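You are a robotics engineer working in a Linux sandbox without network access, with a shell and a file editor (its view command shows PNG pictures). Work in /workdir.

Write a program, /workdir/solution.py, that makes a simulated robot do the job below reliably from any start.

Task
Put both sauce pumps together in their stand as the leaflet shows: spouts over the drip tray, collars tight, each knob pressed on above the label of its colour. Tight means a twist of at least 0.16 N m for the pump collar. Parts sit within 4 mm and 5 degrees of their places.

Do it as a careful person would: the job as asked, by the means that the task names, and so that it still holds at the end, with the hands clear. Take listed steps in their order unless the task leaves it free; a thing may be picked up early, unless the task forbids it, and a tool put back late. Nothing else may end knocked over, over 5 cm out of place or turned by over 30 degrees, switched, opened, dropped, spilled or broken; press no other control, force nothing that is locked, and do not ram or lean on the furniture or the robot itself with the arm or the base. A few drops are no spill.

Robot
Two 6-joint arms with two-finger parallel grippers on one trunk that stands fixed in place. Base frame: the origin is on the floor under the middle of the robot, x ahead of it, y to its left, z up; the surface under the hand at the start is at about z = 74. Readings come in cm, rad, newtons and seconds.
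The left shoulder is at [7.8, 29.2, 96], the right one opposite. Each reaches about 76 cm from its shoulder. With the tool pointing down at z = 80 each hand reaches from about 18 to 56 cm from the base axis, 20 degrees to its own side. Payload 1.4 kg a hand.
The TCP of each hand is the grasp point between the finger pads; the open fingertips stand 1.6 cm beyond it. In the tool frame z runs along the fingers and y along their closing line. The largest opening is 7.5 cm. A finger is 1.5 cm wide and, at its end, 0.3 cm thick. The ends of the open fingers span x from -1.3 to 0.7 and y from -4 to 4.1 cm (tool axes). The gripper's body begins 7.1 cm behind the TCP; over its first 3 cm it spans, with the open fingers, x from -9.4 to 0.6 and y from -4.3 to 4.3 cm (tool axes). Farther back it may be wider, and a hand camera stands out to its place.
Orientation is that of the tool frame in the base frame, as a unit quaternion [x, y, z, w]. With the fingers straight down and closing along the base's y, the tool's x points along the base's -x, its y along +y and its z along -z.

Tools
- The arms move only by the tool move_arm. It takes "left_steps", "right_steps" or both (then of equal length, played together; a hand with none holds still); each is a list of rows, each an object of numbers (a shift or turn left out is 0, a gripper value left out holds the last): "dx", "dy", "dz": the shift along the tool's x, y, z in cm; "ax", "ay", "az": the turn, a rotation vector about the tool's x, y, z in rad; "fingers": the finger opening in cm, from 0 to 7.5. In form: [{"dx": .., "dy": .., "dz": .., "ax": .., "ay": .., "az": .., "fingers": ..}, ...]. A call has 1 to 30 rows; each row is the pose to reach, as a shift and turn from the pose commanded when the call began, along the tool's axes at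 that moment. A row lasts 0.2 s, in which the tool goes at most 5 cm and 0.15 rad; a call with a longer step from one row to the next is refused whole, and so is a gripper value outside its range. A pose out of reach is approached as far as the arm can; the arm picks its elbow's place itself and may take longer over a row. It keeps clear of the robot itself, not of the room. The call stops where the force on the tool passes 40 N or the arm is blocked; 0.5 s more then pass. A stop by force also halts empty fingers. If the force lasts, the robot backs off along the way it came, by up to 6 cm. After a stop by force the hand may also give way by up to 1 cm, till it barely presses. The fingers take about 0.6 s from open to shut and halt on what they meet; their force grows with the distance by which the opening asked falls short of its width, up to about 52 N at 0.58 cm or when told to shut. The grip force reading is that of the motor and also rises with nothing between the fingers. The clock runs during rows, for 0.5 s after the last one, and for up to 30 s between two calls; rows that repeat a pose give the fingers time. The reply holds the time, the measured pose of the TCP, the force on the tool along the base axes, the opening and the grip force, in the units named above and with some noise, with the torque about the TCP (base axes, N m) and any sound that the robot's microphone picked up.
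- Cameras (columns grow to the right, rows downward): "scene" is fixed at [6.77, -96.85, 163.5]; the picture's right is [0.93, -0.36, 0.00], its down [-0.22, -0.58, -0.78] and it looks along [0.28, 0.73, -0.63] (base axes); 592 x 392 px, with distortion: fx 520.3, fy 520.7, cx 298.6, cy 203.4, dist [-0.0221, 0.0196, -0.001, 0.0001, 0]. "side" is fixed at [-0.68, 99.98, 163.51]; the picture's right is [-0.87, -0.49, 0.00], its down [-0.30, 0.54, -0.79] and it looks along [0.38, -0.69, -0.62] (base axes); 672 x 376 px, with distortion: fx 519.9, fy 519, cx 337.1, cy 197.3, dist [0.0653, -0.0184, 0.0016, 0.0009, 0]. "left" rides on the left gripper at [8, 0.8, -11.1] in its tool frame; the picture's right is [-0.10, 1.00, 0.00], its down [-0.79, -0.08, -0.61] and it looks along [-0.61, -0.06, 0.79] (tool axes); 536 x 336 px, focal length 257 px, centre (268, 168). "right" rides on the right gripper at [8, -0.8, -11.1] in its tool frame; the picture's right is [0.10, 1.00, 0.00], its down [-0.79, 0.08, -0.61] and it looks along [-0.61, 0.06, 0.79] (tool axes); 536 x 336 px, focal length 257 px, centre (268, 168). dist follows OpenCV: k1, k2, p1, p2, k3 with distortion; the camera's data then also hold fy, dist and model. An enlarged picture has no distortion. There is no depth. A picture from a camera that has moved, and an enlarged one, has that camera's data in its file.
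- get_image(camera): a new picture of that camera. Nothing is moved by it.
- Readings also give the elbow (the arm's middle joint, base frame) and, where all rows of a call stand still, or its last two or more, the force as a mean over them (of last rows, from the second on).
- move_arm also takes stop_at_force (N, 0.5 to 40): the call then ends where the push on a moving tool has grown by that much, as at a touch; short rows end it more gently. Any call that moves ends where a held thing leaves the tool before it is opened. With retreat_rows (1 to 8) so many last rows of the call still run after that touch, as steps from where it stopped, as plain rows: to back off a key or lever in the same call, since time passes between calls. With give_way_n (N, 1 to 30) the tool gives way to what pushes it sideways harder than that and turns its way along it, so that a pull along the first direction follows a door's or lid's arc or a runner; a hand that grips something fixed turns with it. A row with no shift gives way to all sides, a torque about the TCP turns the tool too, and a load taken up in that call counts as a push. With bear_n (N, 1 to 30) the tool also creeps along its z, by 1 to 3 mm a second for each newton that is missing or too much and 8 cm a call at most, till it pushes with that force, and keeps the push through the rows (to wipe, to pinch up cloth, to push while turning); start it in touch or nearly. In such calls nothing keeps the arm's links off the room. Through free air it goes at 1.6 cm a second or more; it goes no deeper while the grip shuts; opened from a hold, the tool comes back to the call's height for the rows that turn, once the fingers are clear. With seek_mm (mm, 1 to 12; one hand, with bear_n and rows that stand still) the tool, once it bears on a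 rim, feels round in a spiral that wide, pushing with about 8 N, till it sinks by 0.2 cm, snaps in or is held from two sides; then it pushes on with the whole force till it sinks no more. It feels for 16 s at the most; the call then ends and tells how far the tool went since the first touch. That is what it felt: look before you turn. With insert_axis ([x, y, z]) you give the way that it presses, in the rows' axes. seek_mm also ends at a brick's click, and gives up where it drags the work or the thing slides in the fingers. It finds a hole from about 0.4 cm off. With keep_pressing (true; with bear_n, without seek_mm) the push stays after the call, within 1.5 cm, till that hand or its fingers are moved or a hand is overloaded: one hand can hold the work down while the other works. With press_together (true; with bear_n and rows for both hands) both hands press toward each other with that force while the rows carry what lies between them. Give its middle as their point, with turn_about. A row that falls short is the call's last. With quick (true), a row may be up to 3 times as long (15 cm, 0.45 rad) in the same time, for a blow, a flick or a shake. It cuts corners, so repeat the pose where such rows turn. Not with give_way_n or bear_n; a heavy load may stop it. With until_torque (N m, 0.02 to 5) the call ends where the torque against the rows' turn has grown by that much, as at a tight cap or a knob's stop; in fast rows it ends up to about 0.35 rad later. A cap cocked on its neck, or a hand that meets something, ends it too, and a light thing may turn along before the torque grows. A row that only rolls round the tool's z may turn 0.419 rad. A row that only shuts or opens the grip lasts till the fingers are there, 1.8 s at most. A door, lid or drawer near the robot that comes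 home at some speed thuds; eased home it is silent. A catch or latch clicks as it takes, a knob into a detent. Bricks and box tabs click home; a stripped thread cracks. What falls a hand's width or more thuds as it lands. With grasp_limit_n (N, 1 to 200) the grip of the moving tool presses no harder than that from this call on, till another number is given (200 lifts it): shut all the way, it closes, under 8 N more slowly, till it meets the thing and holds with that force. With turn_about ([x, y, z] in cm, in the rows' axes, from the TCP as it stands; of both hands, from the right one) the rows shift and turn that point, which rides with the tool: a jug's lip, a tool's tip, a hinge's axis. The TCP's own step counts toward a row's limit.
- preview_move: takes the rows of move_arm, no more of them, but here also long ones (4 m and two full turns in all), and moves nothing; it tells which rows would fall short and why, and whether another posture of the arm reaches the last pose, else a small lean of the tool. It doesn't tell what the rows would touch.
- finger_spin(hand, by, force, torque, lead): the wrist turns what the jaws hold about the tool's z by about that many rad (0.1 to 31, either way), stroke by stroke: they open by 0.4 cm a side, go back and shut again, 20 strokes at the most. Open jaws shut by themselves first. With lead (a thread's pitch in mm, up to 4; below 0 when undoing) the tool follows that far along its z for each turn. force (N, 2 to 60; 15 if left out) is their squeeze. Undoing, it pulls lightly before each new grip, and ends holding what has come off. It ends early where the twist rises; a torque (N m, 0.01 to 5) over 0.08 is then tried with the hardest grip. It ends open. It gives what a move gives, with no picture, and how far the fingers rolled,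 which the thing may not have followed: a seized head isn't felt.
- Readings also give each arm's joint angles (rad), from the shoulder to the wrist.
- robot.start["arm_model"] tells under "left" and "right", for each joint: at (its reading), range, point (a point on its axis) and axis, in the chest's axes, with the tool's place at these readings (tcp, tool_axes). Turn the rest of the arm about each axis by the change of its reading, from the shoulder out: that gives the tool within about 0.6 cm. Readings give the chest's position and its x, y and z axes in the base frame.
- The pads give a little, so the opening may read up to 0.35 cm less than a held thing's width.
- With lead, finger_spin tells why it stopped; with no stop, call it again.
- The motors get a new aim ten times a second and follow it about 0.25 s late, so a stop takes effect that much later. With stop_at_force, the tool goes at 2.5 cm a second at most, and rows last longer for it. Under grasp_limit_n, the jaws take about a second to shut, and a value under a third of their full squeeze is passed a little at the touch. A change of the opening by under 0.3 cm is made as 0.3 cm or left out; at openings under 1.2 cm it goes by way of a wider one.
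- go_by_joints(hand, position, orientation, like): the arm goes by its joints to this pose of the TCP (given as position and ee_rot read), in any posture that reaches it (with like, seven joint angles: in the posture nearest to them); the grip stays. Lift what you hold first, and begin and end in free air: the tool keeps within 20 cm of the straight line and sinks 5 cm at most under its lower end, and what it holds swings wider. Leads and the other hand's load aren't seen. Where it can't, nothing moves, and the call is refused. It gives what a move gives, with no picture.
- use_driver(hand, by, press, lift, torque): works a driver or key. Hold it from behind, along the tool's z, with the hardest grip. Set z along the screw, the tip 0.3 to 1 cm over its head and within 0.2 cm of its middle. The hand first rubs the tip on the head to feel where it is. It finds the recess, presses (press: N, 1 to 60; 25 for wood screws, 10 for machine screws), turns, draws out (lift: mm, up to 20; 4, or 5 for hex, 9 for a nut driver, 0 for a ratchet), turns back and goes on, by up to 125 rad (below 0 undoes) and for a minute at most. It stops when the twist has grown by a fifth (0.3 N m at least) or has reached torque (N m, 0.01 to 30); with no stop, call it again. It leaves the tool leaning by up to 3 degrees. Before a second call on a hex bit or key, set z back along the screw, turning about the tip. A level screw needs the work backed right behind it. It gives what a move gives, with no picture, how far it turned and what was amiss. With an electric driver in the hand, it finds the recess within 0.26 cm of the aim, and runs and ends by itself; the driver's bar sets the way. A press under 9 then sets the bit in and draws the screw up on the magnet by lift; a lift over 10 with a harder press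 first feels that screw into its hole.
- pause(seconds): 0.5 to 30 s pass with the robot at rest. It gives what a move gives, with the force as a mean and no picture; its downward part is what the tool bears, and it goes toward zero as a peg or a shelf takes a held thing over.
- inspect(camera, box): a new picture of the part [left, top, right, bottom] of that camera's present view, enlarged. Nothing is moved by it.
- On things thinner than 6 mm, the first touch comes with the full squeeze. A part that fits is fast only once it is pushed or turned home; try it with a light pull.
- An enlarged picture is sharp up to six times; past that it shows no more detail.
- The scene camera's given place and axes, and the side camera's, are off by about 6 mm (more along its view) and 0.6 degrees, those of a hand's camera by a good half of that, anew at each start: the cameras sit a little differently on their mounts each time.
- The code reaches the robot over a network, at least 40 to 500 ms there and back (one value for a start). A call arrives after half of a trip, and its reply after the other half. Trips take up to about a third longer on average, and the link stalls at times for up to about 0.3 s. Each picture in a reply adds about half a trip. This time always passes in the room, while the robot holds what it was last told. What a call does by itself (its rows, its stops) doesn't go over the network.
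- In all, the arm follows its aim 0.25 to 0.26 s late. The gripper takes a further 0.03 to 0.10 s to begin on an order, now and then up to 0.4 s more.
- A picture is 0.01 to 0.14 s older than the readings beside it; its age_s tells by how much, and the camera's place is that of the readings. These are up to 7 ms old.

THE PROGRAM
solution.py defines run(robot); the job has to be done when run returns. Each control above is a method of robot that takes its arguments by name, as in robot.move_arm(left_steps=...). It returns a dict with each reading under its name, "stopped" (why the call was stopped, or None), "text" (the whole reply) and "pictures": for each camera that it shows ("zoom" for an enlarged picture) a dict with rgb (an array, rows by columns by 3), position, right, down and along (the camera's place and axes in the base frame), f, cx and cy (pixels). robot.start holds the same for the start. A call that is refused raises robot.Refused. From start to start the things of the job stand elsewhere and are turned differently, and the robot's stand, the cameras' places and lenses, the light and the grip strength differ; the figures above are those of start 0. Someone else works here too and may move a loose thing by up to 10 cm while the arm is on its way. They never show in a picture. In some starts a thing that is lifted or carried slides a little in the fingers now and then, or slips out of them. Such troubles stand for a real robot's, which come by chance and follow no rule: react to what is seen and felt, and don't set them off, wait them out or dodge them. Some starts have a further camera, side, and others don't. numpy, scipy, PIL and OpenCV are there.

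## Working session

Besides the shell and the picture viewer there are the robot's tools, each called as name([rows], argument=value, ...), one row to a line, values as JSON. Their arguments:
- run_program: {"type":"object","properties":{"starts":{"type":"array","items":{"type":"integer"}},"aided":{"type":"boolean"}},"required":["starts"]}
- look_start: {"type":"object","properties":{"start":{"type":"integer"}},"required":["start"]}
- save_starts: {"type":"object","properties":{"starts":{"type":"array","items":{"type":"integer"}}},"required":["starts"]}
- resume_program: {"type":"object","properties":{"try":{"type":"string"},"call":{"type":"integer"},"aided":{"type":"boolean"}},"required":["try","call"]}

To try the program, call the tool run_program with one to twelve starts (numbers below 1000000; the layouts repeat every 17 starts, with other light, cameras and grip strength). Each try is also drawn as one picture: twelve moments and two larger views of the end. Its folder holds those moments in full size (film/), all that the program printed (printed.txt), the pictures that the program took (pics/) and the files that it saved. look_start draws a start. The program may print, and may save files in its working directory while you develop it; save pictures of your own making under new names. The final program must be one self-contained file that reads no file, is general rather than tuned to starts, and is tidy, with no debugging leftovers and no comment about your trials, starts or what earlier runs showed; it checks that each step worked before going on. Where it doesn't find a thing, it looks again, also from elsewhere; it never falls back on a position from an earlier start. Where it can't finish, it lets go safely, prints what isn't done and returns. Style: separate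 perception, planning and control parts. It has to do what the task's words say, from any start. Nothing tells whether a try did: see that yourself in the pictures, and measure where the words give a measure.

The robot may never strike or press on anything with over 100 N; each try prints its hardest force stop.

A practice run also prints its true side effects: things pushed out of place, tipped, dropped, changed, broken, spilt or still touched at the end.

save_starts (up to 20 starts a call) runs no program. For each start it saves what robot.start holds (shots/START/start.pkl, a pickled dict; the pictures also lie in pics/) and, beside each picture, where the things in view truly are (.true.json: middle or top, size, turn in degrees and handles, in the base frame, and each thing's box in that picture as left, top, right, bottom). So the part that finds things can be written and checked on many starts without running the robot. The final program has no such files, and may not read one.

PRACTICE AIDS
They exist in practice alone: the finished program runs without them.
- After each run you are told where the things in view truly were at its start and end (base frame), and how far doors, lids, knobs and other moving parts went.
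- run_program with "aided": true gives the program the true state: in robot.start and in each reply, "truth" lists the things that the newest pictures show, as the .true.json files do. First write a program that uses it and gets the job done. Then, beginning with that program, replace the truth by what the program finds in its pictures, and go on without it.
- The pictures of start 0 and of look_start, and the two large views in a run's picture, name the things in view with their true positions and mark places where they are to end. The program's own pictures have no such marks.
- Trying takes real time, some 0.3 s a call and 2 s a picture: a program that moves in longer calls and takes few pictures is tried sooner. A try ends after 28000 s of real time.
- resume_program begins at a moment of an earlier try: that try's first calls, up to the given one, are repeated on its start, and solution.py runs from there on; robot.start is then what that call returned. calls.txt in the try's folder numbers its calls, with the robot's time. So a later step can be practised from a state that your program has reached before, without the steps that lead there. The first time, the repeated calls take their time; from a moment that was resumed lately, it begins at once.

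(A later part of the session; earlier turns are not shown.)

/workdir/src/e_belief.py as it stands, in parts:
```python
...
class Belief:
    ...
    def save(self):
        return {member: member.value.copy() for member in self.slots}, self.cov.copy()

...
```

View /tmp/m1.png

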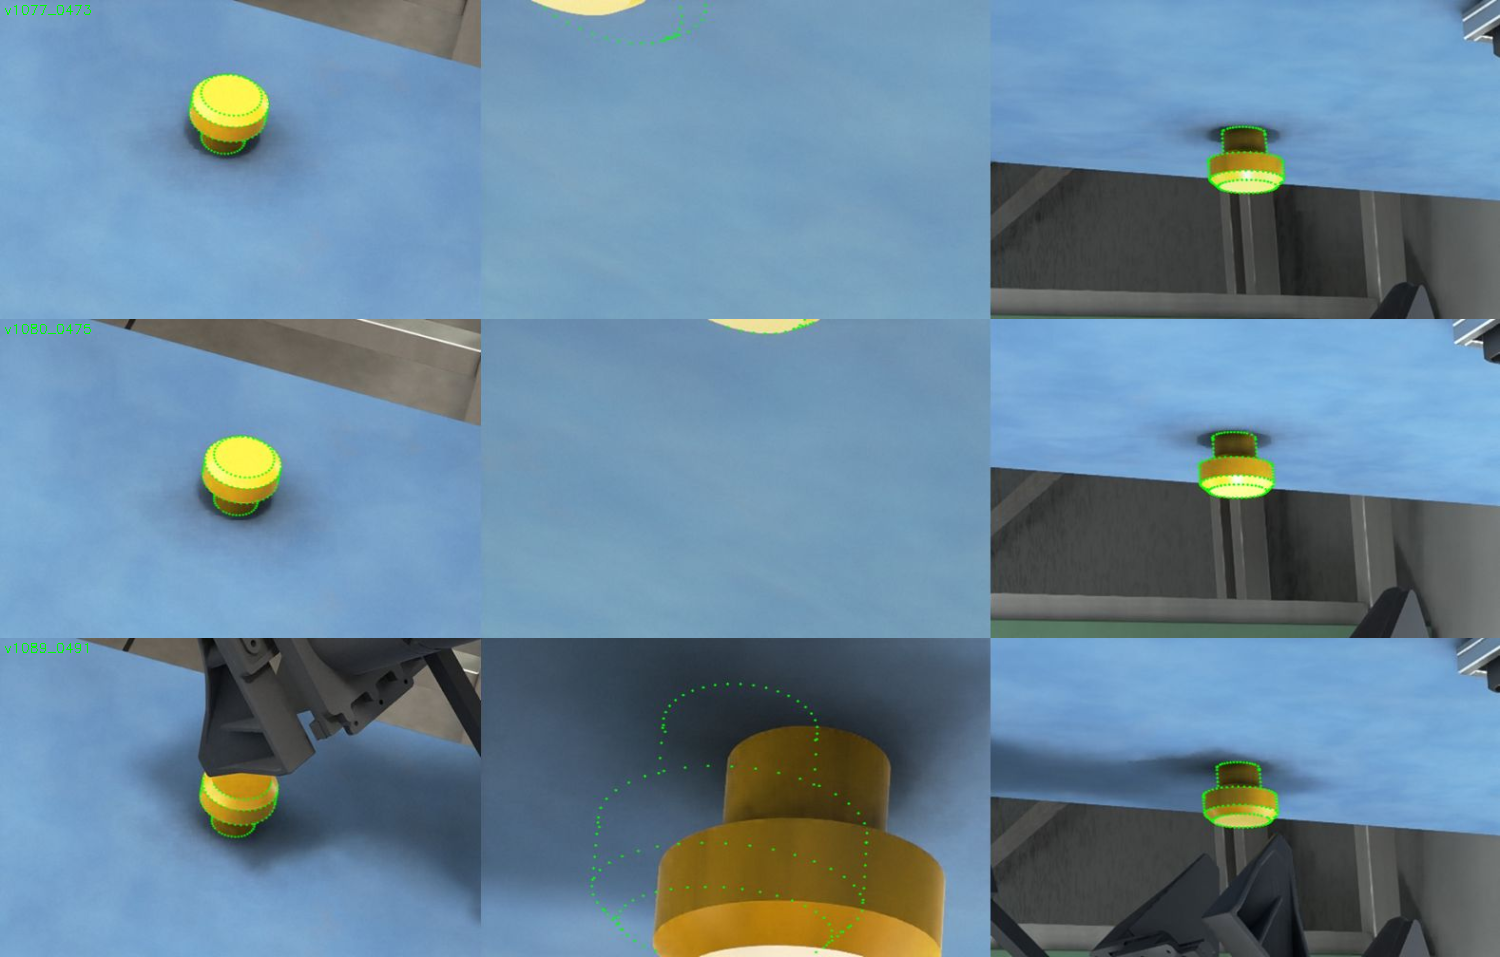

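View /tmp/m2.png

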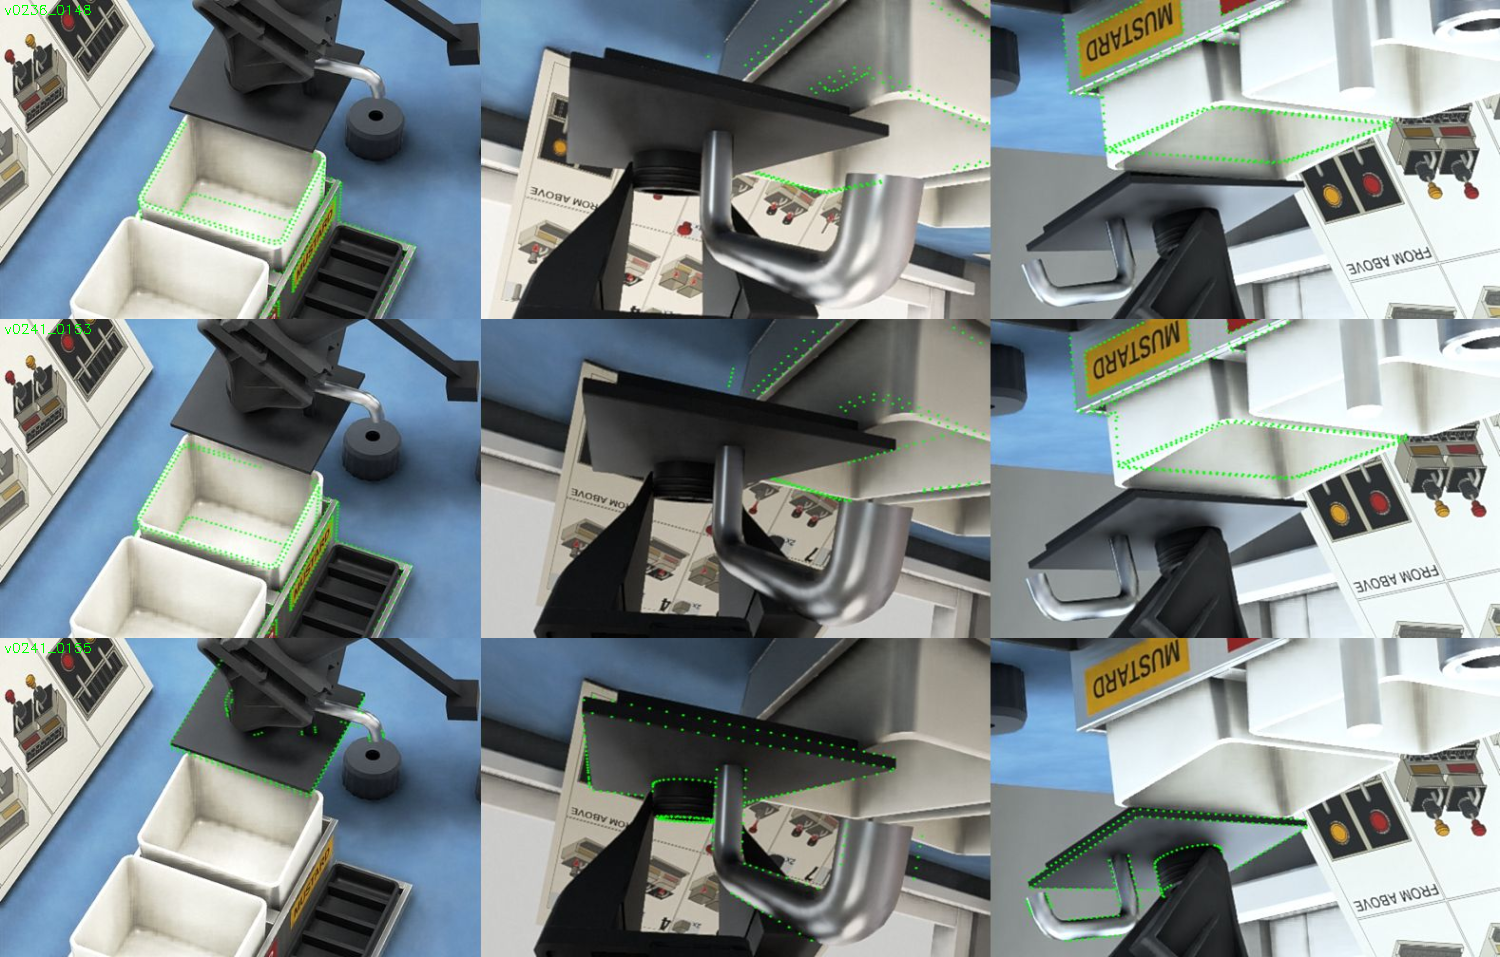

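```bash
cd /workdir && sed -n 180,214p runs/054_start165/log.txt | cut -c1-190; echo ...; sed -n 263,330p runs/054_start165/log.txt | cut -c1-150
```

```text
[161]    FOUND jar [ 68.5 -22.3  73.9] tilt 0 0.73 0.72 0.72
[164]      v111 scrile s0.21 u1.2 REJ jar25/14/23
[164]      v112 scrile s0.26 u2.4 REJ jar39/14/25
[164]      v113 scrile s0.43 u3.4  jar18/65/50
[164]    no    jar [ 66.8 -13.3  80.5] tilt 10 0.63 0.43 0.43
[167]      v114 scrile s0.18 u1.5 REJ jar20/25/9
[167]      v115 scrile s0.30 u2.8 REJ jar17/47/30
[167]      v116 scrile s0.43 u3.4  jar19/63/53
[167]    no    jar [65.3 -9.7 80.7] tilt 10 0.51 0.43 0.43
[167]      v117 scrile s0.70 u2.7  jar77/76/54
[167] MOVE jar [ 68. -22.  74.] 88 tilt 0 cost 4.0 right p 50 h -2 90 to [61. -9. 74.] 180 t123
[171]      v118 scrile s0.82 u3.2  stan99/84 lid61/85 coll80/94 barr90 plun92
[171]      v119 scrile s0.82 u1.3  jar88/88/71
[171]      truth jar [-0.02  0.1   0.  ] tilt 0 0
[172]      v120 sc s0.81 u1.0  lid49 knob87 knob81 coll77 coll74
[176]      v121 ri s0.83 u1.8  jar83
[177]    closed 0.24 [0.6]
[182]      v122 scrile s0.87 u1.1  stan90/42/91
[182]      v123 scrile s0.71 u2.6  jar74/70/68
[182]      truth jar [ 0.    0.07 -0.02] tilt 3 3
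[182]    in hand [-0.08  0.05  0.06] [-0.51  0.33  0.48]
[186]      v124 scrile s0.88 u1.8  stan83/99/92
[186]      v125 scrile s0.73 u2.2  jar79/88/54
[186]      truth jar [ 0.05  0.01 -0.04] tilt 1 1
[186]    in hand [-0.    0.04 -0.03] [-0.8   0.38  0.79]
[191]    lined up [4.1, 4.9, 1.8, 2.4, 3.1, 0.5] [0.   0.05 5.59] [0.63 0.5  0.91]
[192]    down [ 0.1  -0.08  4.64] 0.8
[193]    down [-0.01  0.    2.42] 2.0
[194]    down [-0.05  0.03  0.44] 2.0
[195]    down [-0.13 -0.05  0.1 ] 0.6418406870348405
[202]      v126 scrile s0.92 u2.2  stan94/96/90
[202]      v127 scrile s0.86 u1.9  jar83/88/87
[202]      truth jar [0.01 0.06 0.02] tilt 0 0
[202]    released [-0.07  0.15 -0.05] [ 0.06 -0.17 -0.13]
[202] SAVED jar-1
...
[261]      v158 scrile s0.83 u3.6  lid77/87/86
[261]    FOUND lid [ 63.7 -34.1  74. ] tilt 0 1.00 0.83 0.83
[261]      v159 scrile s0.82 u2.2  lid76/84/88
[261]    FOUND lid [ 63.7 -34.   74. ] tilt 0 0.94 0.82 0.82
[261]      v160 scrile s0.50 u2.2  lid50/47/55
[261]      v161 scrile s0.49 u1.5  lid49/42/56
[261]      v162 scrile s0.50 u1.4  lid49/47/55
[261]    no    lid [ 66.1 -34.   74. ] tilt 0 0.57 0.50 0.50
[264]      v163 scrile s0.18 u3.2 REJ lid16/19/20
[264]      v164 scrile s0.19 u3.2 REJ lid10/10/40
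[264]      v165 scrile s0.25 u2.4 REJ lid19/13/45
[264]    no    lid [ 61.8 -28.4  76.8] tilt 0 0.52 0.00 0.00
[264]      v166 scrile s0.82 u1.9  lid77/79/90
[264] MOVE lid [ 64. -34.  74.] 3 tilt 0 cost 3.9 right p 50 h 23 21 to [61. -9. 82.] 1 t218
[268]      v167 scrile s0.84 u2.8  coll71/96 coll94/90/96 jar92/76/63 stan73/94 jar84/80
[268]      v168 scrile s0.81 u0.8  lid75/84/86
[268]      truth lid [0.   0.02 0.02] tilt 0 0
[269]      v169 sc s0.85 u0.5  knob85 knob83 coll90 coll82 barr72
[273]      v170 ri s0.87 u2.7  lid87
[278]    closed 3.43 [2.0, 1.2, 1.2, 1.4, 0.7]
[283]      v171 scrile s0.76 u2.8  jar51/52/63 stan94/91/93
[283]      v172 scrile s0.79 u2.3  jar74/51/66 stan94/91/93
[283]      v173 scrile s0.82 u1.3  jar80/58/72 stan94/90/93
[283]      v174 scrile s0.81 u2.3  lid68/84/89
[283]      truth lid [-0.05  0.02 -0.02] tilt 2 1
[283]    in hand [ 0.09 -0.04 -0.01] [-2.02 -3.97 -1.82]
[287]      v175 scrile s0.76 u4.4  jar59/36/57 stan95/97/93
[287]      v176 scrile s0.78 u2.6  jar57/62/54 stan95/96/93
[287]      v177 scrile s0.75 u1.3  jar52/52/49 stan94/96/93
[287]      v178 scrile s0.82 u0.6  lid73/82/89
[287]      truth lid [-0.05  0.07  0.04] tilt 1 1
[287]    in hand [ 0.09 -0.04 -0.01] [-1.97 -3.98 -1.86]
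[292]    lined up [6.5, 2.9, 3.1, 2.1, 1.4, 0.3] [-0.02  0.02  1.18] [0.49 0.52 0.54]
[293]    down [0.19 0.22 0.69] 0.8
[294]    down [0.39 0.3  0.62] 0.8
[295]    bear [0.22 0.13 0.58]
[299]      v179 scrile s0.73 u2.6  jar34/48/50 stan94/94/92
[299]      v180 scrile s0.74 u2.6  jar36/35/52 stan94/94/90
[299]      v181 scrile s0.75 u1.4  jar44/48/55 stan94/94/92
[299]      v182 scrile s0.83 u0.7  lid73/84/91
[299]      truth lid [-0.02  0.06 -0.04] tilt 1 1
[299]    in hand [ 0.09 -0.04 -0.01] [-2.02 -4.05 -1.89]
[302]    lined up [3.2, 1.4, 0.8, 0.6] [-0.    0.06  1.25] [0.41 0.37 0.67]
[303]    down [0.28 0.08 0.87] 0.8
[304]    bear [ 0.12 -0.05  0.59]
[305]    down [0.64 0.05 0.6 ] 0.8
[306]    bear [0.25 0.01 0.56]
[310]      v183 scrile s0.73 u2.6  jar48/43/52 stan94/94/91
[310]      v184 scrile s0.73 u2.0  jar46/43/55 stan94/95/92
[310]      v185 scrile s0.74 u1.4  jar44/42/65 stan94/90/94
[310]      v186 scrile s0.81 u0.6  lid70/83/90
[310]      truth lid [0.   0.04 0.01] tilt 0 0
[310]    in hand [ 0.09 -0.04 -0.01] [-2.05 -4.11 -1.93]
[311]    lined up [1.0, 0.3] [-0.04  0.06  1.11] [0.25 0.27 0.34]
[312]    down [0.07 0.21 0.7 ] 0.8
[313]    bear [0.   0.01 0.56]
[317]      v187 scrile s0.73 u2.6  jar41/49/49 stan94/86/93
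[317]      v188 scrile s0.76 u1.9  jar44/63/56 stan94/90/92
[317]      v189 scrile s0.86 u1.4  jar84/86/66 stan95/90/91
[317]      v190 scrile s0.82 u0.9  lid68/86/91
[317]      truth lid [-0.05  0.03 -0.02] tilt 0 0
[317]    in hand [ 0.09 -0.04 -0.01] [-2.   -4.06 -1.98]
[319]    lined up [1.6, 1.5, 0.7] [-0.05 -0.11  1.13] [0.49 0.49 0.72]
[320]    down [ 0.13 -0.13  0.69] 0.8
[321]    bear [-0.31 -0.11  0.02]
[328]      v191 scrile s0.88 u1.7  jar87/69 stan95/92
[328]      v192 scrile s0.85 u1.1  lid82/76/95
[328]      truth lid [-0.07  0.04 -0.02] tilt 0 0
```

```bash
cd /workdir && cat src/i_control.py; grep -n "class Socket" -A45 src/h_planning.py
```

```text
from h_planning import *  # build:drop

# ---------------------------------------------------------------- control


class Trouble(Exception):
    """A step did not work as planned."""


class Arm:
    """Drives one soft arm so that its hand gets to true poses.

    The command is the wanted joint readings, plus a learnt bias against sag, plus the offset that makes the
    joints' springs give a wanted force. A small tremor keeps the joints from sticking.
    """

    STIFFNESS = np.array([80.0, 80.0, 80.0, 10.0, 10.0, 10.0])
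    TREMOR = np.array([9, 21, -19, 21, 12, 12]) / 1000
    SLACK = np.array([1.2, 4.5, 1.5, 1.5, 1.2, 1.2]) / 1000
    MOST_BIAS = np.array([8, 20, 20, 40, 25, 12]) / 1000

    def __init__(self, world, hand):
        self.world, self.hand, self.kinematics = world, hand, hand.kinematics
        self.command, self.bias, self.lead = hand.q.copy(), np.zeros(6), np.zeros(6)
        self.reply = world.robot.start

    def send(self, commands, fingers=None, **options):
        """Play these joint commands, a row each, with one opening or one for each. Returns whether all rows ran."""
        openings = np.broadcast_to(fingers, len(commands))
        for first in range(0, len(commands), 30):
            rows, start = [], inverse(self.kinematics.forward(self.command))
            for q, opening in zip(commands[first:first + 30], openings[first:]):
                step = start @ self.kinematics.forward(q)
                rows.append(dict(zip(("dx", "dy", "dz", "ax", "ay", "az"), map(float, [*step[:3, 3], *rotvec(step)]))))
                if opening is not None:
                    rows[-1]["fingers"] = float(opening)
            self.call(self.world.robot.move_arm, **{self.hand.name + "_steps": rows}, **options)
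            if self.reply["stopped"] or any("out of reach" in key for key in self.reply):
                self.stay()
                return False
            self.command = q
        return True

    def call(self, control, **arguments):
        try:
            self.reply = control(**arguments)
        except self.world.robot.Refused as refusal:
            raise Trouble(f"a move was refused ({refusal})") from refusal
        self.world.read(self.reply)

    def stay(self):
        """After a move that ended early, make the command agree with where the arm is."""
        self.command, T = self.hand.q.copy(), self.hand.nominal
        if not self.reply["stopped"]:
            self.call(self.world.robot.go_by_joints, hand=self.hand.name, position=T[:3, 3].tolist(),
                      orientation=Rotation.from_matrix(T[:3, :3]).as_quat().tolist(),
                      like=list(self.reply[self.hand.name + "_joint angles"]))

    def go(self, commands, fingers=None):
        if not self.send(commands, fingers):
            raise Trouble(self.reply["stopped"] or "the arm fell short of a pose")

    def paced(self, path, speed):
        """Commands along a joint path at up to speed (cm a row), easing in and out."""
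        path = np.vstack([self.command, path])
        poses = [self.kinematics.forward(q) for q in path]
        lengths = np.array([max(d, 30 * a, 1e-6) for d, a in map(gap, poses, poses[1:])])
        along = np.concatenate([[0], np.cumsum(lengths)])
        s = np.linspace(0, 1, 2 + int(1.25 * along[-1] / speed))[1:]
        s = s - 0.25 * np.sin(2 * math.pi * s) / (2 * math.pi)
        return np.column_stack([np.interp(s * along[-1], along, column) for column in path.T])

    def offset_for(self, q, wrench, at):
        """The command offset with which the hand exerts wrench (N, N m) at the point at."""
        points, axes, _ = self.kinematics.joints_in_space(q)
        return (cross(axes, at - points) @ wrench[:3] / 100 + axes @ wrench[3:]) / self.STIFFNESS

    def shiver(self, commands, strength=1.0):
        """The commands with the tremor laid over them; it dies away at the last one."""
        sizes = np.concatenate([[0.5], np.full(len(commands) - 1, 0.9), np.linspace(1, 0.3, 7), [0]])
        commands = np.vstack([commands] + [commands[-1]] * 8)
        return commands + (sizes * (-1.0) ** np.arange(len(sizes))[::-1])[:, None] * strength * self.TREMOR

    def error(self, goal, point):
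        """How far a point (tool frame) is from where goal would have it, and the turn that is missing."""
        T = self.hand.T
        return apply(goal, point) - apply(T, point), rotvec(goal[:3, :3] @ T[:3, :3].T)

    def joints_for(self, goal):
        q = self.hand.joints_for(goal)
        if self.kinematics.margin(q) < 0:
            raise Trouble("a pose is out of reach")
        return q

    def travel(self, goal, held=None, fingers=None):
        legs = PathFinder(self.world, self.hand, held, fingers).legs_to(goal)
        if legs is None:
            raise Trouble("there is no free way for the hand")
        path = np.array([self.hand.q, *itertools.chain(*legs)]) + self.bias
        self.lean_towards(path[-1] - path[max(-4, -len(path))])
        commands = self.paced(path[1:], 2.5 if held else 3.5)
        opens = fingers is not None and fingers > self.hand.opening
        top = np.linalg.norm(commands - path[len(legs[0]) + opens * len(legs[1])], axis=1).argmin()
        self.go(commands, [None] * top + [fingers] * (len(commands) - top))

    def lean_towards(self, change):
        self.lead = np.where(np.abs(change) > 0.0016, self.SLACK * np.sign(change), self.lead)

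    def glide(self, goal, speed=0.5, tremor=1.0, wrench=None, at=None):
        """Go straight to the goal, slowly; with a wrench, exert it there on the point at."""
        path = straight_path(self.hand, self.hand.T, goal)
        if path is None:
            raise Trouble("a pose is out of reach")
        self.lean_towards(path[-1] - self.hand.q)
        offset = 0 if wrench is None else self.offset_for(path[-1], np.array(wrench, float), at)
        commands = self.paced(np.array(path) + self.bias + self.lead + offset, speed)
        self.go(self.shiver(commands, tremor) if np.any(tremor) else commands)

    def bear(self, goal, newtons, at):
        self.glide(goal, 0.3, wrench=(0, 0, -newtons, 0, 0, 0), at=at)

    def follow(self, poses):
        """Go briskly through these poses."""
        self.go(self.paced(np.array([self.joints_for(T) for T in poses]) + self.bias, 3.0))

    def sweep(self, poses, force):
        """Go through these poses, a row each, while the pads exert this force."""
        path = np.array([self.joints_for(T) for T in poses])
        lead = self.SLACK * np.tanh(np.gradient(path, axis=0) / 0.003)
        offsets = [self.offset_for(q, np.append(force, (0, 0, 0)), apply(T, PAD)) for q, T in zip(path, poses)]
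        self.lead = lead[-1]
        self.go(self.shiver(path + self.bias + lead + offsets)[[*range(len(path) - 1), -1]])

    def push(self, at, newtons):
        """Press down on the point at and ease off again; returns whether something was heard to snap."""
        rest = self.hand.q + self.bias
        offset = self.offset_for(self.hand.q, np.array([0, 0, -newtons, 0, 0, 0]), at)
        share = np.concatenate([np.linspace(0.15, 1, 12), np.ones(4), np.linspace(1, 0, 9)])
        self.send(rest + share[:, None] * offset + 0.5 * (share > 0)[:, None] * np.outer((-1.0) ** np.arange(len(share)), self.TREMOR))
        return any(sound in str(self.reply.get("heard")) for sound in ("snap", "click"))

    def wrench(self, at):
        """The force and torque that the joints' springs exert on the point at."""
        springs = np.array([self.offset_for(self.hand.q, axis, at) for axis in np.eye(6)]).T
        usual, friction = np.diag(np.square([4, 4, 5, 0.15, 0.15, 1.0])), np.diag(np.square([2, 4, 3, 3, 2, 2]) / 1e6)
        stretch = self.command - self.bias - self.lead - self.hand.q
        return usual @ springs.T @ np.linalg.solve(springs @ usual @ springs.T + friction, stretch)

    def withdraw(self):
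        """Stop pushing, open the fingers a little and lift them off whatever they are at."""
        hand = self.hand
        if hand.T[2, 3] < TABLE + 19:
            self.send(self.paced([hand.q + self.bias], 1.0))
            self.set_fingers(min(OPEN, hand.opening + 1.5))
            path = straight_path(hand, hand.T, shifted(hand.T, 5 * UP))
            if path is not None:
                self.send(self.paced(np.array(path) + self.bias, 1.0))

    def learn(self, goal, gain=0.5):
        step = gain * np.clip(self.joints_for(goal) - self.hand.q, -0.015, 0.015)
        self.bias = np.clip(self.bias + step, -self.MOST_BIAS, self.MOST_BIAS)

    def settle(self, goal, point=(0, 0, 0), within=0.08, rounds=6):
        """Move on in free air until the point (tool frame) is near its place."""
        for k in range(rounds + 1):
            shift, turn = self.error(goal, point)
            miss = max(np.linalg.norm(shift * [1, 1, 0.4]), 5 * np.linalg.norm(turn))
            self.trace(k, shift, turn, miss)  # build:drop
            if k > 1 and miss > 0.9:
                raise Trouble("something holds the hand back")
            if miss < within or k == rounds:
                return
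            off = np.abs(self.joints_for(goal) - self.hand.q) / self.TREMOR
            self.glide(goal, tremor=np.clip(off / 0.12, 0.3, 1) if k else 1.0)
            self.learn(goal)

    def trace(self, *what):  # build:drop
        pass  # build:drop

    def set_fingers(self, opening, limit=200.0):
        self.send([self.command] * 3, opening, grasp_limit_n=limit)
235:class Socket:
236-    """A place for a thing: its point at the height tip meets the point mouth of the support, then sinks by depth.
237-
238-    It is first lowered at standoff from there (support's axes); rest is the way it lies, if not upright.
239-    """
240-
241-    SLACK = {"collar": 0.45, "knob": 0.35, "lid": 0.22}
242-
243-    def __init__(self, kind, support, mouth, depth=0.0, tip=0.0, yaw=0.0, standoff=(0, 0, 0), rest=np.eye(4)):
244-        self.kind, self.support, self.mouth, self.depth, self.tip, self.yaw = kind, support, mouth, depth, tip, yaw
245-        self.standoff, self.rest, self.slack = self.frame()[:3, :3] @ standoff, rest, self.SLACK.get(kind, 0.3)
246-
247-    def frame(self):
248-        return np.eye(4) if self.support is None else self.support.T
249-
250-    def seat(self):
251-        frame = self.frame()
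252-        return flat_pose(*(apply(frame, self.mouth) - (self.tip + self.depth) * UP), yaw_of(frame) + self.yaw) @ self.rest
253-
254-    def way_in(self):
255-        """The shifts from the seat at which the thing goes down."""
256-        return [np.zeros(3)] + [self.standoff + self.depth * UP] * bool(self.standoff.any())
257-
258-    def holds(self, thing):
259-        off = inverse(self.seat()) @ thing.T
260-        square = tilt_of(off) < 0.045 and abs(yaw_of(off)) < 0.15 if thing.shape.period else tilt_of(off) < 0.1
261-        return square and abs(off[2, 3]) < self.slack and np.hypot(*off[:2, 3]) < 0.6
262-
263-    def station(self, relief):
264-        return Station(self.kind, self.seat(), relief, max(6.0, self.tip + self.depth + 3), self)
265-
266-    def supports(self):
267-        chain, thing = [], self.support
268-        while thing is not None:
269-            chain.append(thing)
270-            thing = thing.carrier
271-        return chain
272-
273-
274-SUPPORTS = {"tray": "stand", "jar": "stand", "lid": "jar", "barrel": "lid", "plunger": "barrel", "collar": "plunger",
275-            "knob": "plunger"}
276-
277-
278-def sockets_for(kind, side, support):
279-    """The places, all equally good, that the leaflet gives a thing on this support."""
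280-    if kind == "tray":
```

```bash
cd /workdir/runs/054_start165 && sed -n 225,256p calls.txt | cut -c1-220; ls film; ls pics | sed -n 1,5p; ls pics | grep -E "^0?23[0-9]|^0?24[0-9]" | head -30; grep -n -i -E "side effect|touch|pushed|force" printed.txt | head
```

```text
225 382.4 s move_arm
226 382.7 s inspect
227 385.4 s move_arm
228 388.0 s move_arm
229 390.5 s move_arm
230 393.1 s move_arm
231 394.7 s move_arm
232 396.6 s move_arm
233 400.7 s move_arm
234 401.0 s inspect
235 401.3 s inspect
236 401.7 s inspect
237 409.3 s move_arm
238 411.8 s move_arm
239 412.1 s inspect
240 412.5 s inspect
241 412.8 s inspect
242 420.2 s move_arm
243 423.0 s move_arm
244 429.8 s move_arm
245 433.0 s move_arm
246 437.3 s move_arm
247 441.0 s move_arm
248 444.0 s move_arm
249 447.6 s move_arm
250 452.0 s move_arm
251 456.0 s move_arm
252 457.5 s move_arm
253 461.9 s move_arm
254 462.9 s move_arm
255 464.5 s move_arm
256 466.7 s move_arm
00_0s.png
01_52s.png
02_104s.png
03_224s.png
04_352s.png
05_555s.png
06_757s.png
07_936s.png
08_1165s.png
09_1593s.png
10_1964s.png
11_2329s.png
000_left.json
000_left.png
000_right.json
000_right.png
000_scene.json
235_zoom.json
235_zoom.png
236_zoom.json
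236_zoom.png
237_zoom.json
237_zoom.png
239_zoom.json
239_zoom.png
240_zoom.json
240_zoom.png
241_zoom.json
241_zoom.png
247_zoom.json
247_zoom.png
248_zoom.json
248_zoom.png
249_zoom.json
249_zoom.png
```

```bash
cd /workdir && cat > solution.py <<'EOF'
import numpy as np
from PIL import Image
def run(robot):
    print(robot.start["text"][:1500])
    for c in ("scene","side"):
        r=robot.inspect(camera=c,box=[200,80,440,240] if c=="scene" else [200,60,520,240])
        Image.fromarray(np.asarray(r["pictures"]["zoom"]["rgb"]).astype("uint8")).save(f"peek_{c}.png")
        for t in r.get("truth",[]): 
            if "jar" in str(t)[:80] or "lid" in str(t)[:80]: print(str(t)[:300])
EOF
```

```text
(no output)
```

resume_program(try="054_start165", call=233, aided=true)

```text
start 165: the program ran to its end; ended at 402 s after 2 calls; force stops 0; side effects: pump lid1 is still touched; picture: runs/055_start165/film.png
truly, at the start (base frame, cm): sauce jar middle [67.3, 12.8, 78.0], turned -106.0 degrees; pump lid middle [67.4, 29.0, 76.8], turned -71.0 degrees; pump barrel middle [54.0, 12.9, 79.0], turned -15.0 degrees; pump plunger middle [45.5, 26.2, 81.1], turned -90.0 degrees; sauce jar middle [68.6, -22.3, 78.0], turned 178.0 degrees; pump lid middle [61.9, -36.0, 76.8], turned -94.0 degrees; pump barrel middle [37.9, 23.0, 79.0], turned 103.0 degrees; pump plunger middle [45.5, 15.2, 81.1], turned -90.0 degrees; drip tray middle [41.1, -10.9, 74.9], turned 89.0 degrees; pump collar middle [56.3, -24.0, 75.4], turned -158.0 degrees; red pump knob middle [36.2, -34.8, 75.5], turned 135.0 degrees; pump collar middle [46.0, -26.8, 75.4], turned 23.0 degrees; yellow pump knob middle [47.3, -35.8, 75.5], turned -103.0 degrees; pizza box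 right lid wing middle [40.9, 64.7, 74.1], turned to 0.0 degrees (shut 90.0, open 0.0); pizza box lid flap middle [51.5, 53.9, 74.1], turned to 0.0 degrees (shut 90.0, open 0.0); herb dip pot middle [54.5, 42.5, 75.1], turned -80.0 degrees
truly, at the end (base frame, cm): sauce jar middle [61.5, 1.9, 78.4], turned -90.0 degrees; pump lid middle [67.4, 29.0, 76.8], turned -71.0 degrees; pump barrel middle [54.0, 12.9, 79.0], turned -15.0 degrees; pump plunger middle [45.5, 26.2, 81.1], turned -90.0 degrees; sauce jar middle [61.5, -8.7, 78.9], turned -90.0 degrees; pump lid middle [60.7, -16.2, 86.6], turned -92.0 degrees; pump barrel middle [37.9, 23.0, 79.0], turned 103.0 degrees; pump plunger middle [45.5, 15.2, 81.1], turned -90.0 degrees; drip tray middle [52.4, -3.4, 75.3], turned 90.0 degrees; pump collar middle [56.3, -24.0, 75.4], turned -158.0 degrees; red pump knob middle [36.2, -34.8, 75.5], turned 135.0 degrees; pump collar middle [46.0, -26.8, 75.4], turned 23.0 degrees; yellow pump knob middle [47.3, -35.8, 75.5], turned -103.0 degrees; sauce pump leaflet middle [86.5, -5.5, 87.3], turned -90.0 degrees; herb dip pot middle [54.5, 42.5, 75.1], turned -80.0 degrees; pizza box lid flap middle [51.5, 53.9, 74.1], turned to 0.0 degrees (shut 90.0, open 0.0)
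truly, parts that move: pizza box right lid wing turns from 90 (shut) to 0 (open) degrees: 0 at the start, 0 to 0 on the way, 0 at the end; pizza box lid flap turns from 90 (shut) to 0 (open) degrees: 0 at the start, 0 to 0 on the way, 0 at the end
clock: 400.7
left_position: [25.88, 33.32, 95.96]
left_ee_rot: [0.327, 0.857, -0.164, 0.364]
left_wrist_force: [0.3, -0.2, -1.4]
left_wrist_torque: [0.04, 0.04, 0.01]
left_opening: 7.5
left_finger_force: 0.0
left_joint angles: [-0.635, -0.449, 0.0, 2.337, 1.094, 0.761, -1.297]
left_elbow: [-1.6, 24.41, 119.8]
right_position: [63.16, -15.08, 87.87]
right_ee_rot: [-0.142, 0.906, -0.015, 0.399]
right_wrist_force: [1.5, -8.7, -1.2]
right_wrist_torque: [-0.09, 0.05, 0.66]
right_opening: 3.43
right_finger_force: 55.3
right_joint angles: [0.297, 0.78, 0.0, 1.325, 0.223, 1.702, -0.072]
right_elbow: [25.7, -24.0, 114.8]
right joints allow a turn about the tool's z of: [2.094, -2.094]
chest position: [0.01, -0.02, 96.01]
chest axes: [[1.0, 0.0, 0.0001], [0.0, 1.0, 0.0002], [-0.0001, -0.0002, 1.0]]
{'name': 'sauce jar', 'centre': [61.5, 1.9, 78.4], 'size': [9.0, 11.0, 8.0], 'yaw': -90.0, 'tilt': 0, 'foot_top_z': [74.4, 82.4]}
{'name': 'pump lid', 'centre': [67.4, 29.0, 76.8], 'size': [9.4, 15.1, 5.7], 'yaw': -71.0, 'tilt': 0, 'foot_top_z': [74.0, 79.7]}
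{'name': 'sauce jar', 'centre': [61.5, -8.7, 78.9], 'size': [9.0, 11.0, 8.0], 'yaw': -90.0, 'tilt': 7, 'foot_top_z': [74.4, 83.4]}
{'name': 'pump lid', 'centre': [60.7, -16.2, 86.6], 'size': [9.4, 15.1, 5.7], 'yaw': -92.0, 'tilt': 11, 'foot_top_z': [82.6, 90.6]}
{'name': 'pizza box lid flap', 'centre': [51.5, 53.9, 74.1], 'handles': [[51.5, 52.7, 74.1]], 'moves': 'turns', 'axis': [-1.0, 0.0, 0.0], 'pivot': [51.5, 55.9, 74.1], 'now': 0.0, 'shut_open': [90.0, 0.0]}
{'name': 'sauce jar', 'centre': [61.5, 1.9, 78.4], 'size': [9.0, 11.0, 8.0], 'yaw': -90.0, 'tilt': 0, 'foot_top_z': [74.4, 82.4]}
{'name': 'pump lid', 'centre': [67.4, 29.0, 76.8], 'size': [9.4, 15.1, 5.7], 'yaw': -71.0, 'tilt': 0, 'foot_top_z': [74.0, 79.7]}
{'name': 'sauce jar', 'centre': [61.5, -8.7, 78.9], 'size': [9.0, 11.0, 8.0], 'yaw': -90.0, 'tilt': 7, 'foot_top_z': [74.4, 83.4]}
{'name': 'pump lid', 'centre': [60.7, -16.2, 86.6], 'size': [9.4, 15.1, 5.7], 'yaw': -92.0, 'tilt': 11, 'foot_top_z': [82.6, 90.6]}
{'name': 'pizza box lid flap', 'centre': [51.5, 53.9, 74.1], 'handles': [[51.5, 52.7, 74.1]], 'moves': 'turns', 'axis': [-1.0, 0.0, 0.0], 'pivot': [51.5, 55.9, 74.1], 'now': 0.0, 'shut_open': [90.0, 0.0]}
```

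```bash
cd /workdir && sed -n 1,232p src/h_planning.py
```

```text
from g_search import *  # build:drop

# ---------------------------------------------------------------- planning: room for the hand


class Relief:
    """The height of all that stands on the table, grown by several margins."""

    CELL, CORNER, CELLS = Ground.CELL / 2, Ground.CORNER, Ground.CELLS * 2
    MARGINS = (0.1, 0.3, 0.6, 1.0, 1.8)

    def __init__(self, world, without=(), extra=()):
        bodies = [t for t in world.things if t not in without and not in_hand(t)] + list(extra)
        height, self.table = (layer.repeat(2, 0).repeat(2, 1) for layer in (world.ground.heights, world.ground.bare))
        height[:int((PLATFORM_FRONT - self.CORNER[0]) / self.CELL) + 1] = PLATFORM_TOP
        for body in bodies:
            points = apply(body.T, body.shape.surface(0.2 if body.shape.radius < 18 else 0.4))
            np.maximum.at(height, self.cells(points), points[:, 2])
        self.layers, self.costs = [], {}
        for margin in self.MARGINS:
            size = 2 * int(margin / self.CELL) + 1
            self.layers.append(cv2.dilate(height, cv2.getStructuringElement(cv2.MORPH_ELLIPSE, (size, size))))
        self.room = None

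    def cells(self, points):
        return tuple(np.clip(((points[:, :2] - self.CORNER) / self.CELL).astype(int), 0, self.CELLS - 1).T)

    def table_room(self):
        """For each cell, how far the bare table reaches round it."""
        if self.room is None:
            bare = (self.layers[1] < TABLE) & self.table
            self.room = self.CELL * cv2.distanceTransform(bare.astype(np.uint8), cv2.DIST_L2, 5)
        return self.room

    def headroom(self, points, level):
        """For each point, how high it is over whatever stands within that level's margin."""
        return points[:, 2] - self.layers[level][self.cells(points)]

    def clearance(self, points, may_skim):
        """The widest margin that the points keep; those marked may pass close over things."""
        cells, kept = self.cells(points), 0.0
        for margin, layer in zip(self.MARGINS, self.layers):
            if np.any(points[:, 2] - np.where(may_skim, 0.05, margin) < np.maximum(layer[cells], TABLE)):
                break
            kept = margin
        return kept


def in_hand(thing):
    while isinstance(thing, Thing):
        thing = thing.carrier
    return thing is not None


@functools.lru_cache(maxsize=64)
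def hand_cloud(opening, side):
    """Points on the hand, densest at the fingertips."""
    shape = hand_shape(opening, side)
    fine, coarse = shape.surface(0.3), shape.surface(0.9)
    return np.vstack([fine[fine[:, 2] > -1.5], coarse[coarse[:, 2] <= -1.5]])


def arm_spheres(hand, q):
    """Centres of spheres, 5 cm in radius, that cover the forearm, the wrist and the hand."""
    p, _, T = hand.kinematics.joints_in_space(q)
    s = np.linspace(0, 1, 6)[:, None]
    return np.vstack([p[2] + s * (p[3] - p[2]), p[4], apply(T, [(-4.4, 0, -17), (-4.4, 0, -10), (-3, 0, -4), (6, 0, -11)])])


BALL = 5 * unit([(x, y, -z) for x in (-1, 0, 1) for y in (-1, 0, 1) for z in (0.1, 1)])


def arms_apart(hand, q, other, other_q):
    return np.linalg.norm(arm_spheres(hand, q)[:, None] - arm_spheres(other, other_q), axis=2).min()


def arm_cloud(hand, q):
    return (arm_spheres(hand, q)[:8, None] + BALL).reshape(-1, 3)


def ease(hand, q):
    """How comfortably the arm takes this posture: the least room, in rad, that a joint has left."""
    return -1.0 if q is None else min(hand.kinematics.margin(q), 0.5 * (q[2] - hand.kinematics.stretched) - 0.1)


# ---------------------------------------------------------------- planning: grasps


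class Hold:
    """A way to hold a kind of thing that stands upright.

    The pads close on the vertical line through at, and the fingertips reach down to the height tips.
    headings are the directions, in the thing's frame, in which the hand may lean; None means any.
    """

    def __init__(self, at, tips, width, opening, headings=None):
        self.at, self.tips, self.width, self.opening, self.headings = at, tips, width, opening, headings

    def position(self, R, pitch):
        return np.append(self.at - (R @ PAD)[:2], self.tips + 1.6 * math.cos(pitch) + 0.45 * math.sin(pitch))


class CrossHold:
    """A way to hold a round thing from any direction: at a level on its axis, with the fingertips reaching past it."""

    def __init__(self, level, past, width, opening):
        self.level, self.past, self.width, self.opening, self.headings = level, past, width, opening, None

    def position(self, R, pitch):
        bite = np.clip((self.past - 0.68 * abs(math.cos(pitch))) / max(abs(math.sin(pitch)), 0.1), -0.2, 0.8)
        return self.level * UP - R @ (-0.22, 0, 1.6 - bite)


PAD = np.array([-0.45, 0.0, 0.35])
HOLDS = {
    "tray": [Hold((x, 0), 0.6, 0.38, 2.0, (heading,)) for heading, x in ((0, -0.4), (math.pi, 0.4))],
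    "jar": [Hold((0, y), 5.7, 0.3, 2.2, (0, math.pi)) for y in (-4.33, 4.33)]
    + [Hold((x, 0), 5.7, 0.3, 2.2, (-math.pi / 2, math.pi / 2)) for x in (-5.33, 5.33)],
    "lid": [Hold((NECK_X, 0), 1.35, 3.5, 5.2)],
    "barrel": [Hold((0, 0), 8.85, 3.38, 5.2)],
    "plunger": [Hold((0, 0), 11.0, 1.02, 3.0)],
    "collar": [Hold((0, 0), 0.55, 4.6, 6.2)],
    "knob": [Hold((0, 0), 1.2, 3.8, 5.6)],
}
CROSS_HOLDS = {
    "barrel": [CrossHold(9.4, 1.1, 3.38, 5.2)],
    "plunger": [CrossHold(9.5, 0.52, 1.02, 3.0), CrossHold(2.0, 0.75, 1.88, 3.6)],
    "collar": [CrossHold(1.4, 0.9, 4.6, 6.2)],
    "knob": [CrossHold(2.1, 1.0, 3.8, 5.6)],
}
ROD_HOLDS = {
    "barrel": [CrossHold(level, 0.8, 2.6, opening) for level in (1.6, 4.5, 7.2) for opening in (4.4, OPEN)],
    "plunger": [CrossHold(level, 0.45, 1.02, opening) for level in (5.5, 8.5, 11.8) for opening in (2.8, 6.0)],
}
TIGHT_HOLDS = {
    "lid": [Hold((NECK_X, 0), 1.7, 3.5, 4.3), Hold((-6.6, 0), 4.1, 0.98, 3.0, (0, math.pi))],
    "barrel": [Hold((0, 0), 9.0, 3.38, 4.2)],
    "collar": [Hold((0, 0), 1.2, 4.6, 5.4)],
    "knob": [Hold((0, 0), 1.6, 3.8, 4.6)],
}
PITCHES = [math.radians(p) for p in range(-10, 72, 4)]
ALL_PITCHES = [math.radians(p) for p in range(-177, 180, 6)]


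class Grasp:
    """A hold with the hand's heading and pitch; tool is the hand's pose in the thing's frame."""

    def __init__(self, hold, heading, pitch):
        self.hold, self.heading, self.pitch = hold, heading, pitch
        R = tool_rotation(heading, pitch)
        self.tool = pose(hold.position(R, pitch), R)
        self.contact = self.tool @ pose(PAD)


@functools.lru_cache(maxsize=None)
def grasps_for(kind, hold, pitch):
    """All grasps with this hold and pitch in which the hand itself keeps off the thing."""
    shape = SHAPES[kind]
    tests = [(cloud[cloud[:, 2] < depth], room) for cloud, depth, room in (
        (hand_cloud(hold.opening, 1), 2, 0.15), (hand_cloud(hold.width, -1), -3.5, 0.05), (hand_cloud(hold.opening, -1), -6, 0.5))]
    clear = lambda grasp: all(shape.distance(apply(grasp.tool, cloud)).min() > room for cloud, room in tests)
    grasps = [Grasp(hold, heading, pitch) for heading in hold.headings or np.radians(np.arange(0, 360, 10))]
    if shape.period == 0:
        return grasps if clear(grasps[0]) else []
    return [grasp for grasp in grasps if clear(grasp)]


LEAST_COST = 1.1


def grasp_cost(hand, relief, T, hold, rise):
    """What speaks against the hand being at T with this hold and going straight up from there; inf if it can't."""
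    q, cloud = hand.rough_joints(T), hand_cloud(hold.opening, hand.side)
    clearance = relief.clearance(apply(T, cloud), cloud[:, 2] > -0.5) if ease(hand, q) >= 0.04 else 0
    room = min(ease(hand, q), ease(hand, hand.rough_joints(shifted(T, rise * UP)))) if clearance else 0
    if room < 0.04 or relief.headroom(arm_cloud(hand, q), -1).min() < 0:
        return math.inf
    across = max(0.0, -hand.side * T[1, 3] - 12)
    return 0.6 / clearance + 0.35 / min(room, 0.45) + 0.4 * abs(q[4] - math.pi / 2) + 0.06 * across


class Station:
    """A pose of a thing, with the cost of each grasp on it there."""

    def __init__(self, kind, T, relief, rise=6.0, socket=None):
        self.kind, self.T, self.relief, self.rise, self.socket, self.costs = kind, T, relief, rise, socket, {}
        self.fallen, self.swing = tilt_of(T) > 0.8, np.eye(4)

    def options(self, hand, hold, pitch):
        if (hand, hold, pitch) not in self.costs:
            self.costs[hand, hold, pitch] = np.array([self.cost(hand, grasp) for grasp in grasps_for(self.kind, hold, pitch)])
        return self.costs[hand, hold, pitch]

    def cost(self, hand, grasp):
        T, known = self.T @ grasp.tool, self.relief.costs
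        fitting = self.socket is not None and self.socket.support is not None
        if T[2, 2] > 0.1 or abs(T[2, 1]) > 0.35 or fitting and grasp.hold not in HOLDS[self.kind]:
            return math.inf
        key = hand, grasp.hold, self.rise, np.rint(T * 97).astype(int).tobytes()
        if key not in known:
            passed = [T] if self.socket is None else [shifted(T, shift) for shift in self.socket.way_in()]
            known[key] = max(grasp_cost(hand, self.relief, at, grasp.hold, self.rise) for at in passed) + 4 * T[2, 1] ** 2
        return known[key]

    def holds(self):
        """The holds and pitches to try here, and what each hold costs; a tight one only brings a thing out."""
        if self.fallen:
            return dict.fromkeys(CROSS_HOLDS.get(self.kind, ()), 0.0), ALL_PITCHES
        return dict.fromkeys(HOLDS[self.kind], 0.0) | dict.fromkeys(TIGHT_HOLDS.get(self.kind, ()), 1.5), PITCHES

    def least_cost(self, hands):
        """The cost of the best grasp on the thing here."""
        (holds, pitches), least = self.holds(), math.inf
        for hold, pitch, hand in itertools.product(holds, pitches[::2], hands):
            if least > holds[hold] + LEAST_COST + 0.2:
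                least = min(least, holds[hold] + self.options(hand, hold, pitch).min(initial=math.inf))
        return least


class Swung(Station):
    """The pose into which a lying rod swings when the fingers shut on it with this hold, aslant by angle."""

    def __init__(self, thing, relief, hold, angle):
        pivot = apply(thing.T, hold.level * UP)
        super().__init__(thing.kind, flat_pose(*pivot, angle) @ pose(-pivot) @ thing.T, relief)
        self.hold, self.angle, self.swing = hold, angle, inverse(thing.T) @ self.T

    def holds(self):
        return {self.hold: 2 * abs(self.angle)}, ALL_PITCHES


# ---------------------------------------------------------------- planning: where things go, and by which route
```

View /workdir/runs/055_start165/peek_scene.png

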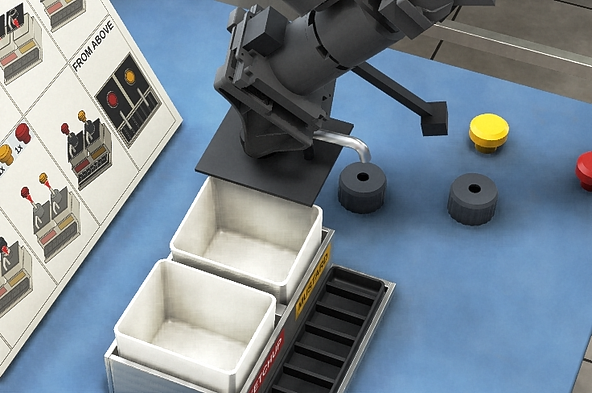

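```bash
cd /workdir && grep -n "def straight_path" src/h_planning.py; sed -n '/^def straight_path/,$p' src/h_planning.py | head -130; grep -n "poor_" dev/*.py | head -5
```

```text
493:def straight_path(hand, start, end, step=1.0):
def straight_path(hand, start, end, step=1.0):
    """Joint readings that take the hand along a straight line, or None."""
    distance, angle = gap(start, end)
    path = [hand.joints_for(blend(start, end, s)) for s in np.linspace(0, 1, 2 + int(max(distance, 25 * angle) / step))[1:]]
    return None if any(hand.kinematics.margin(q) < 0.005 for q in path) else path


class PathFinder:
    """Finds a way for a hand, and what it holds, that goes up, across and down and is clear of everything.

    The fingers go across at the narrower of their present and their new opening.
    """

    def __init__(self, world, hand, held=None, fingers=None):
        self.hand, self.held, self.relief = hand, held, Relief(world)
        openings = [hand.opening, hand.opening if fingers is None else fingers]
        load = [] if held is None else [apply(held.value, held.shape.surface(1.2))]
        self.before, self.after, self.narrow = (np.vstack([hand_shape(round(opening), hand.side).surface(1.6), *load])
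                                                for opening in (*openings, min(openings)))
        self.others = np.vstack([arm_spheres(other, other.q) for other in world.hands.values() if other is not hand])
        self.least_apart = min(11.5, self.apart(hand.q) - 1)

    def apart(self, q):
        return np.linalg.norm(arm_spheres(self.hand, q)[:, None] - self.others, axis=2).min()

    def heights(self, q, level, cloud):
        """How high the arm and the cloud (tool frame) are over the table, and over the things on it."""
        points = np.vstack([apply(self.hand.pose_at(q), cloud), arm_cloud(self.hand, q)])
        return np.array([points[:, 2].min() - TABLE, self.relief.headroom(points, level).min()])

    def free(self, q, level, cloud, over=1.5):
        return self.heights(q, level, cloud).min() > over and self.apart(q) > self.least_apart

    def ladder(self, T, cloud):
        """Postures from T straight up and, where the arm's reach ends, back towards its shoulder."""
        hand = self.hand
        rungs, back = [hand.joints_for(T)], unit((hand.kinematics.base - T[:3, 3]) * [1, 1, 0])
        for step in [2 * UP] * 15 + [1.5 * (UP + back)] * 6:
            q = hand.joints_for(shifted(T, step))
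            if hand.kinematics.margin(q) > 0.02 and len(rungs) < 16 and (step[2] == 2 or self.free(q, 0, cloud, 0.3)):
                rungs, T = rungs + [q], shifted(T, step)
        return rungs

    def exits(self, rungs, level, cloud):
        return [rungs[:k + 1] for k, q in enumerate(rungs) if self.free(q, level, cloud) and self.free(q, level, self.narrow)]

    def low_line(self, a, b, level):
        """From a to b over gentle slopes, no higher than what is passed makes necessary."""
        line = [a, *joint_line(a, b, 0.03)]
        poses = np.array([self.hand.pose_at(q) for q in line])
        least = poses[:, 2, 3] + [([5.0, 2.3] - self.heights(q, level, self.narrow)).max() for q in line]
        least[[0, -1]] = poses[[0, -1], 2, 3]
        along = np.cumsum([0] + [max(math.dist(S[:2, 3], T[:2, 3]), 10 * gap(S, T)[1]) for S, T in zip(poses, poses[1:])])
        heights = (least - 1.2 * (np.hypot(along[:, None] - along, 3) - 3)).max(1)
        return [self.hand.joints_for(shifted(T, (z - T[2, 3]) * UP)) for T, z in zip(poses, heights)] + [b]

    def crossings(self, ups, downs, level):
        """Ever higher ways from an exit to an entry; a load is kept low, so that it would not fall far."""
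        if self.held is not None:
            yield ups[0], self.low_line(ups[0][-1], downs[0][-1], level), downs[0]
        for arch, k in itertools.product((0, 0.25, 0.5, 0.8), (0, 1, 2, 4, 6, 9, 15)):
            up, down = ups[min(k, len(ups) - 1)], downs[min(k, len(downs) - 1)]
            line = joint_line(up[-1], down[-1], 0.03)
            bow = arch * np.abs(np.sin(np.linspace(0, math.pi, len(line) + 1)[1:])) ** 0.7
            yield up, [q + b * np.array([0, -0.8, 0, 0.3, 0, 0]) for q, b in zip(line, bow)], down

    def legs_to(self, goal):
        """The postures on the way up, across and down to the goal, or None if there is no such way."""
        hand, margin = self.hand, self.hand.kinematics.margin
        if margin(hand.joints_for(goal)) < 0.005 or hand.joints_for(hand.T) is None:
            return None
        here, there = self.ladder(hand.T, self.before), self.ladder(goal, self.after)
        for level in (4, 3, 2, 1):
            ups, downs = self.exits(here, level, self.before), self.exits(there, level, self.after)
            for up, across, down in self.crossings(ups, downs, level) if ups and downs else ():
                if all(margin(q) > 0.004 and self.free(q, level, self.narrow) for q in across):
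                    return up[1:], across, down[-2::-1]
        return None
dev/dbg.py:49:        pickle.dump((s,raw,things,R[0].truth),open(f'poor_{R[0].n:04d}_{DUMPS[0]}.pkl','wb')); s.robot=r; s.ground=g
```

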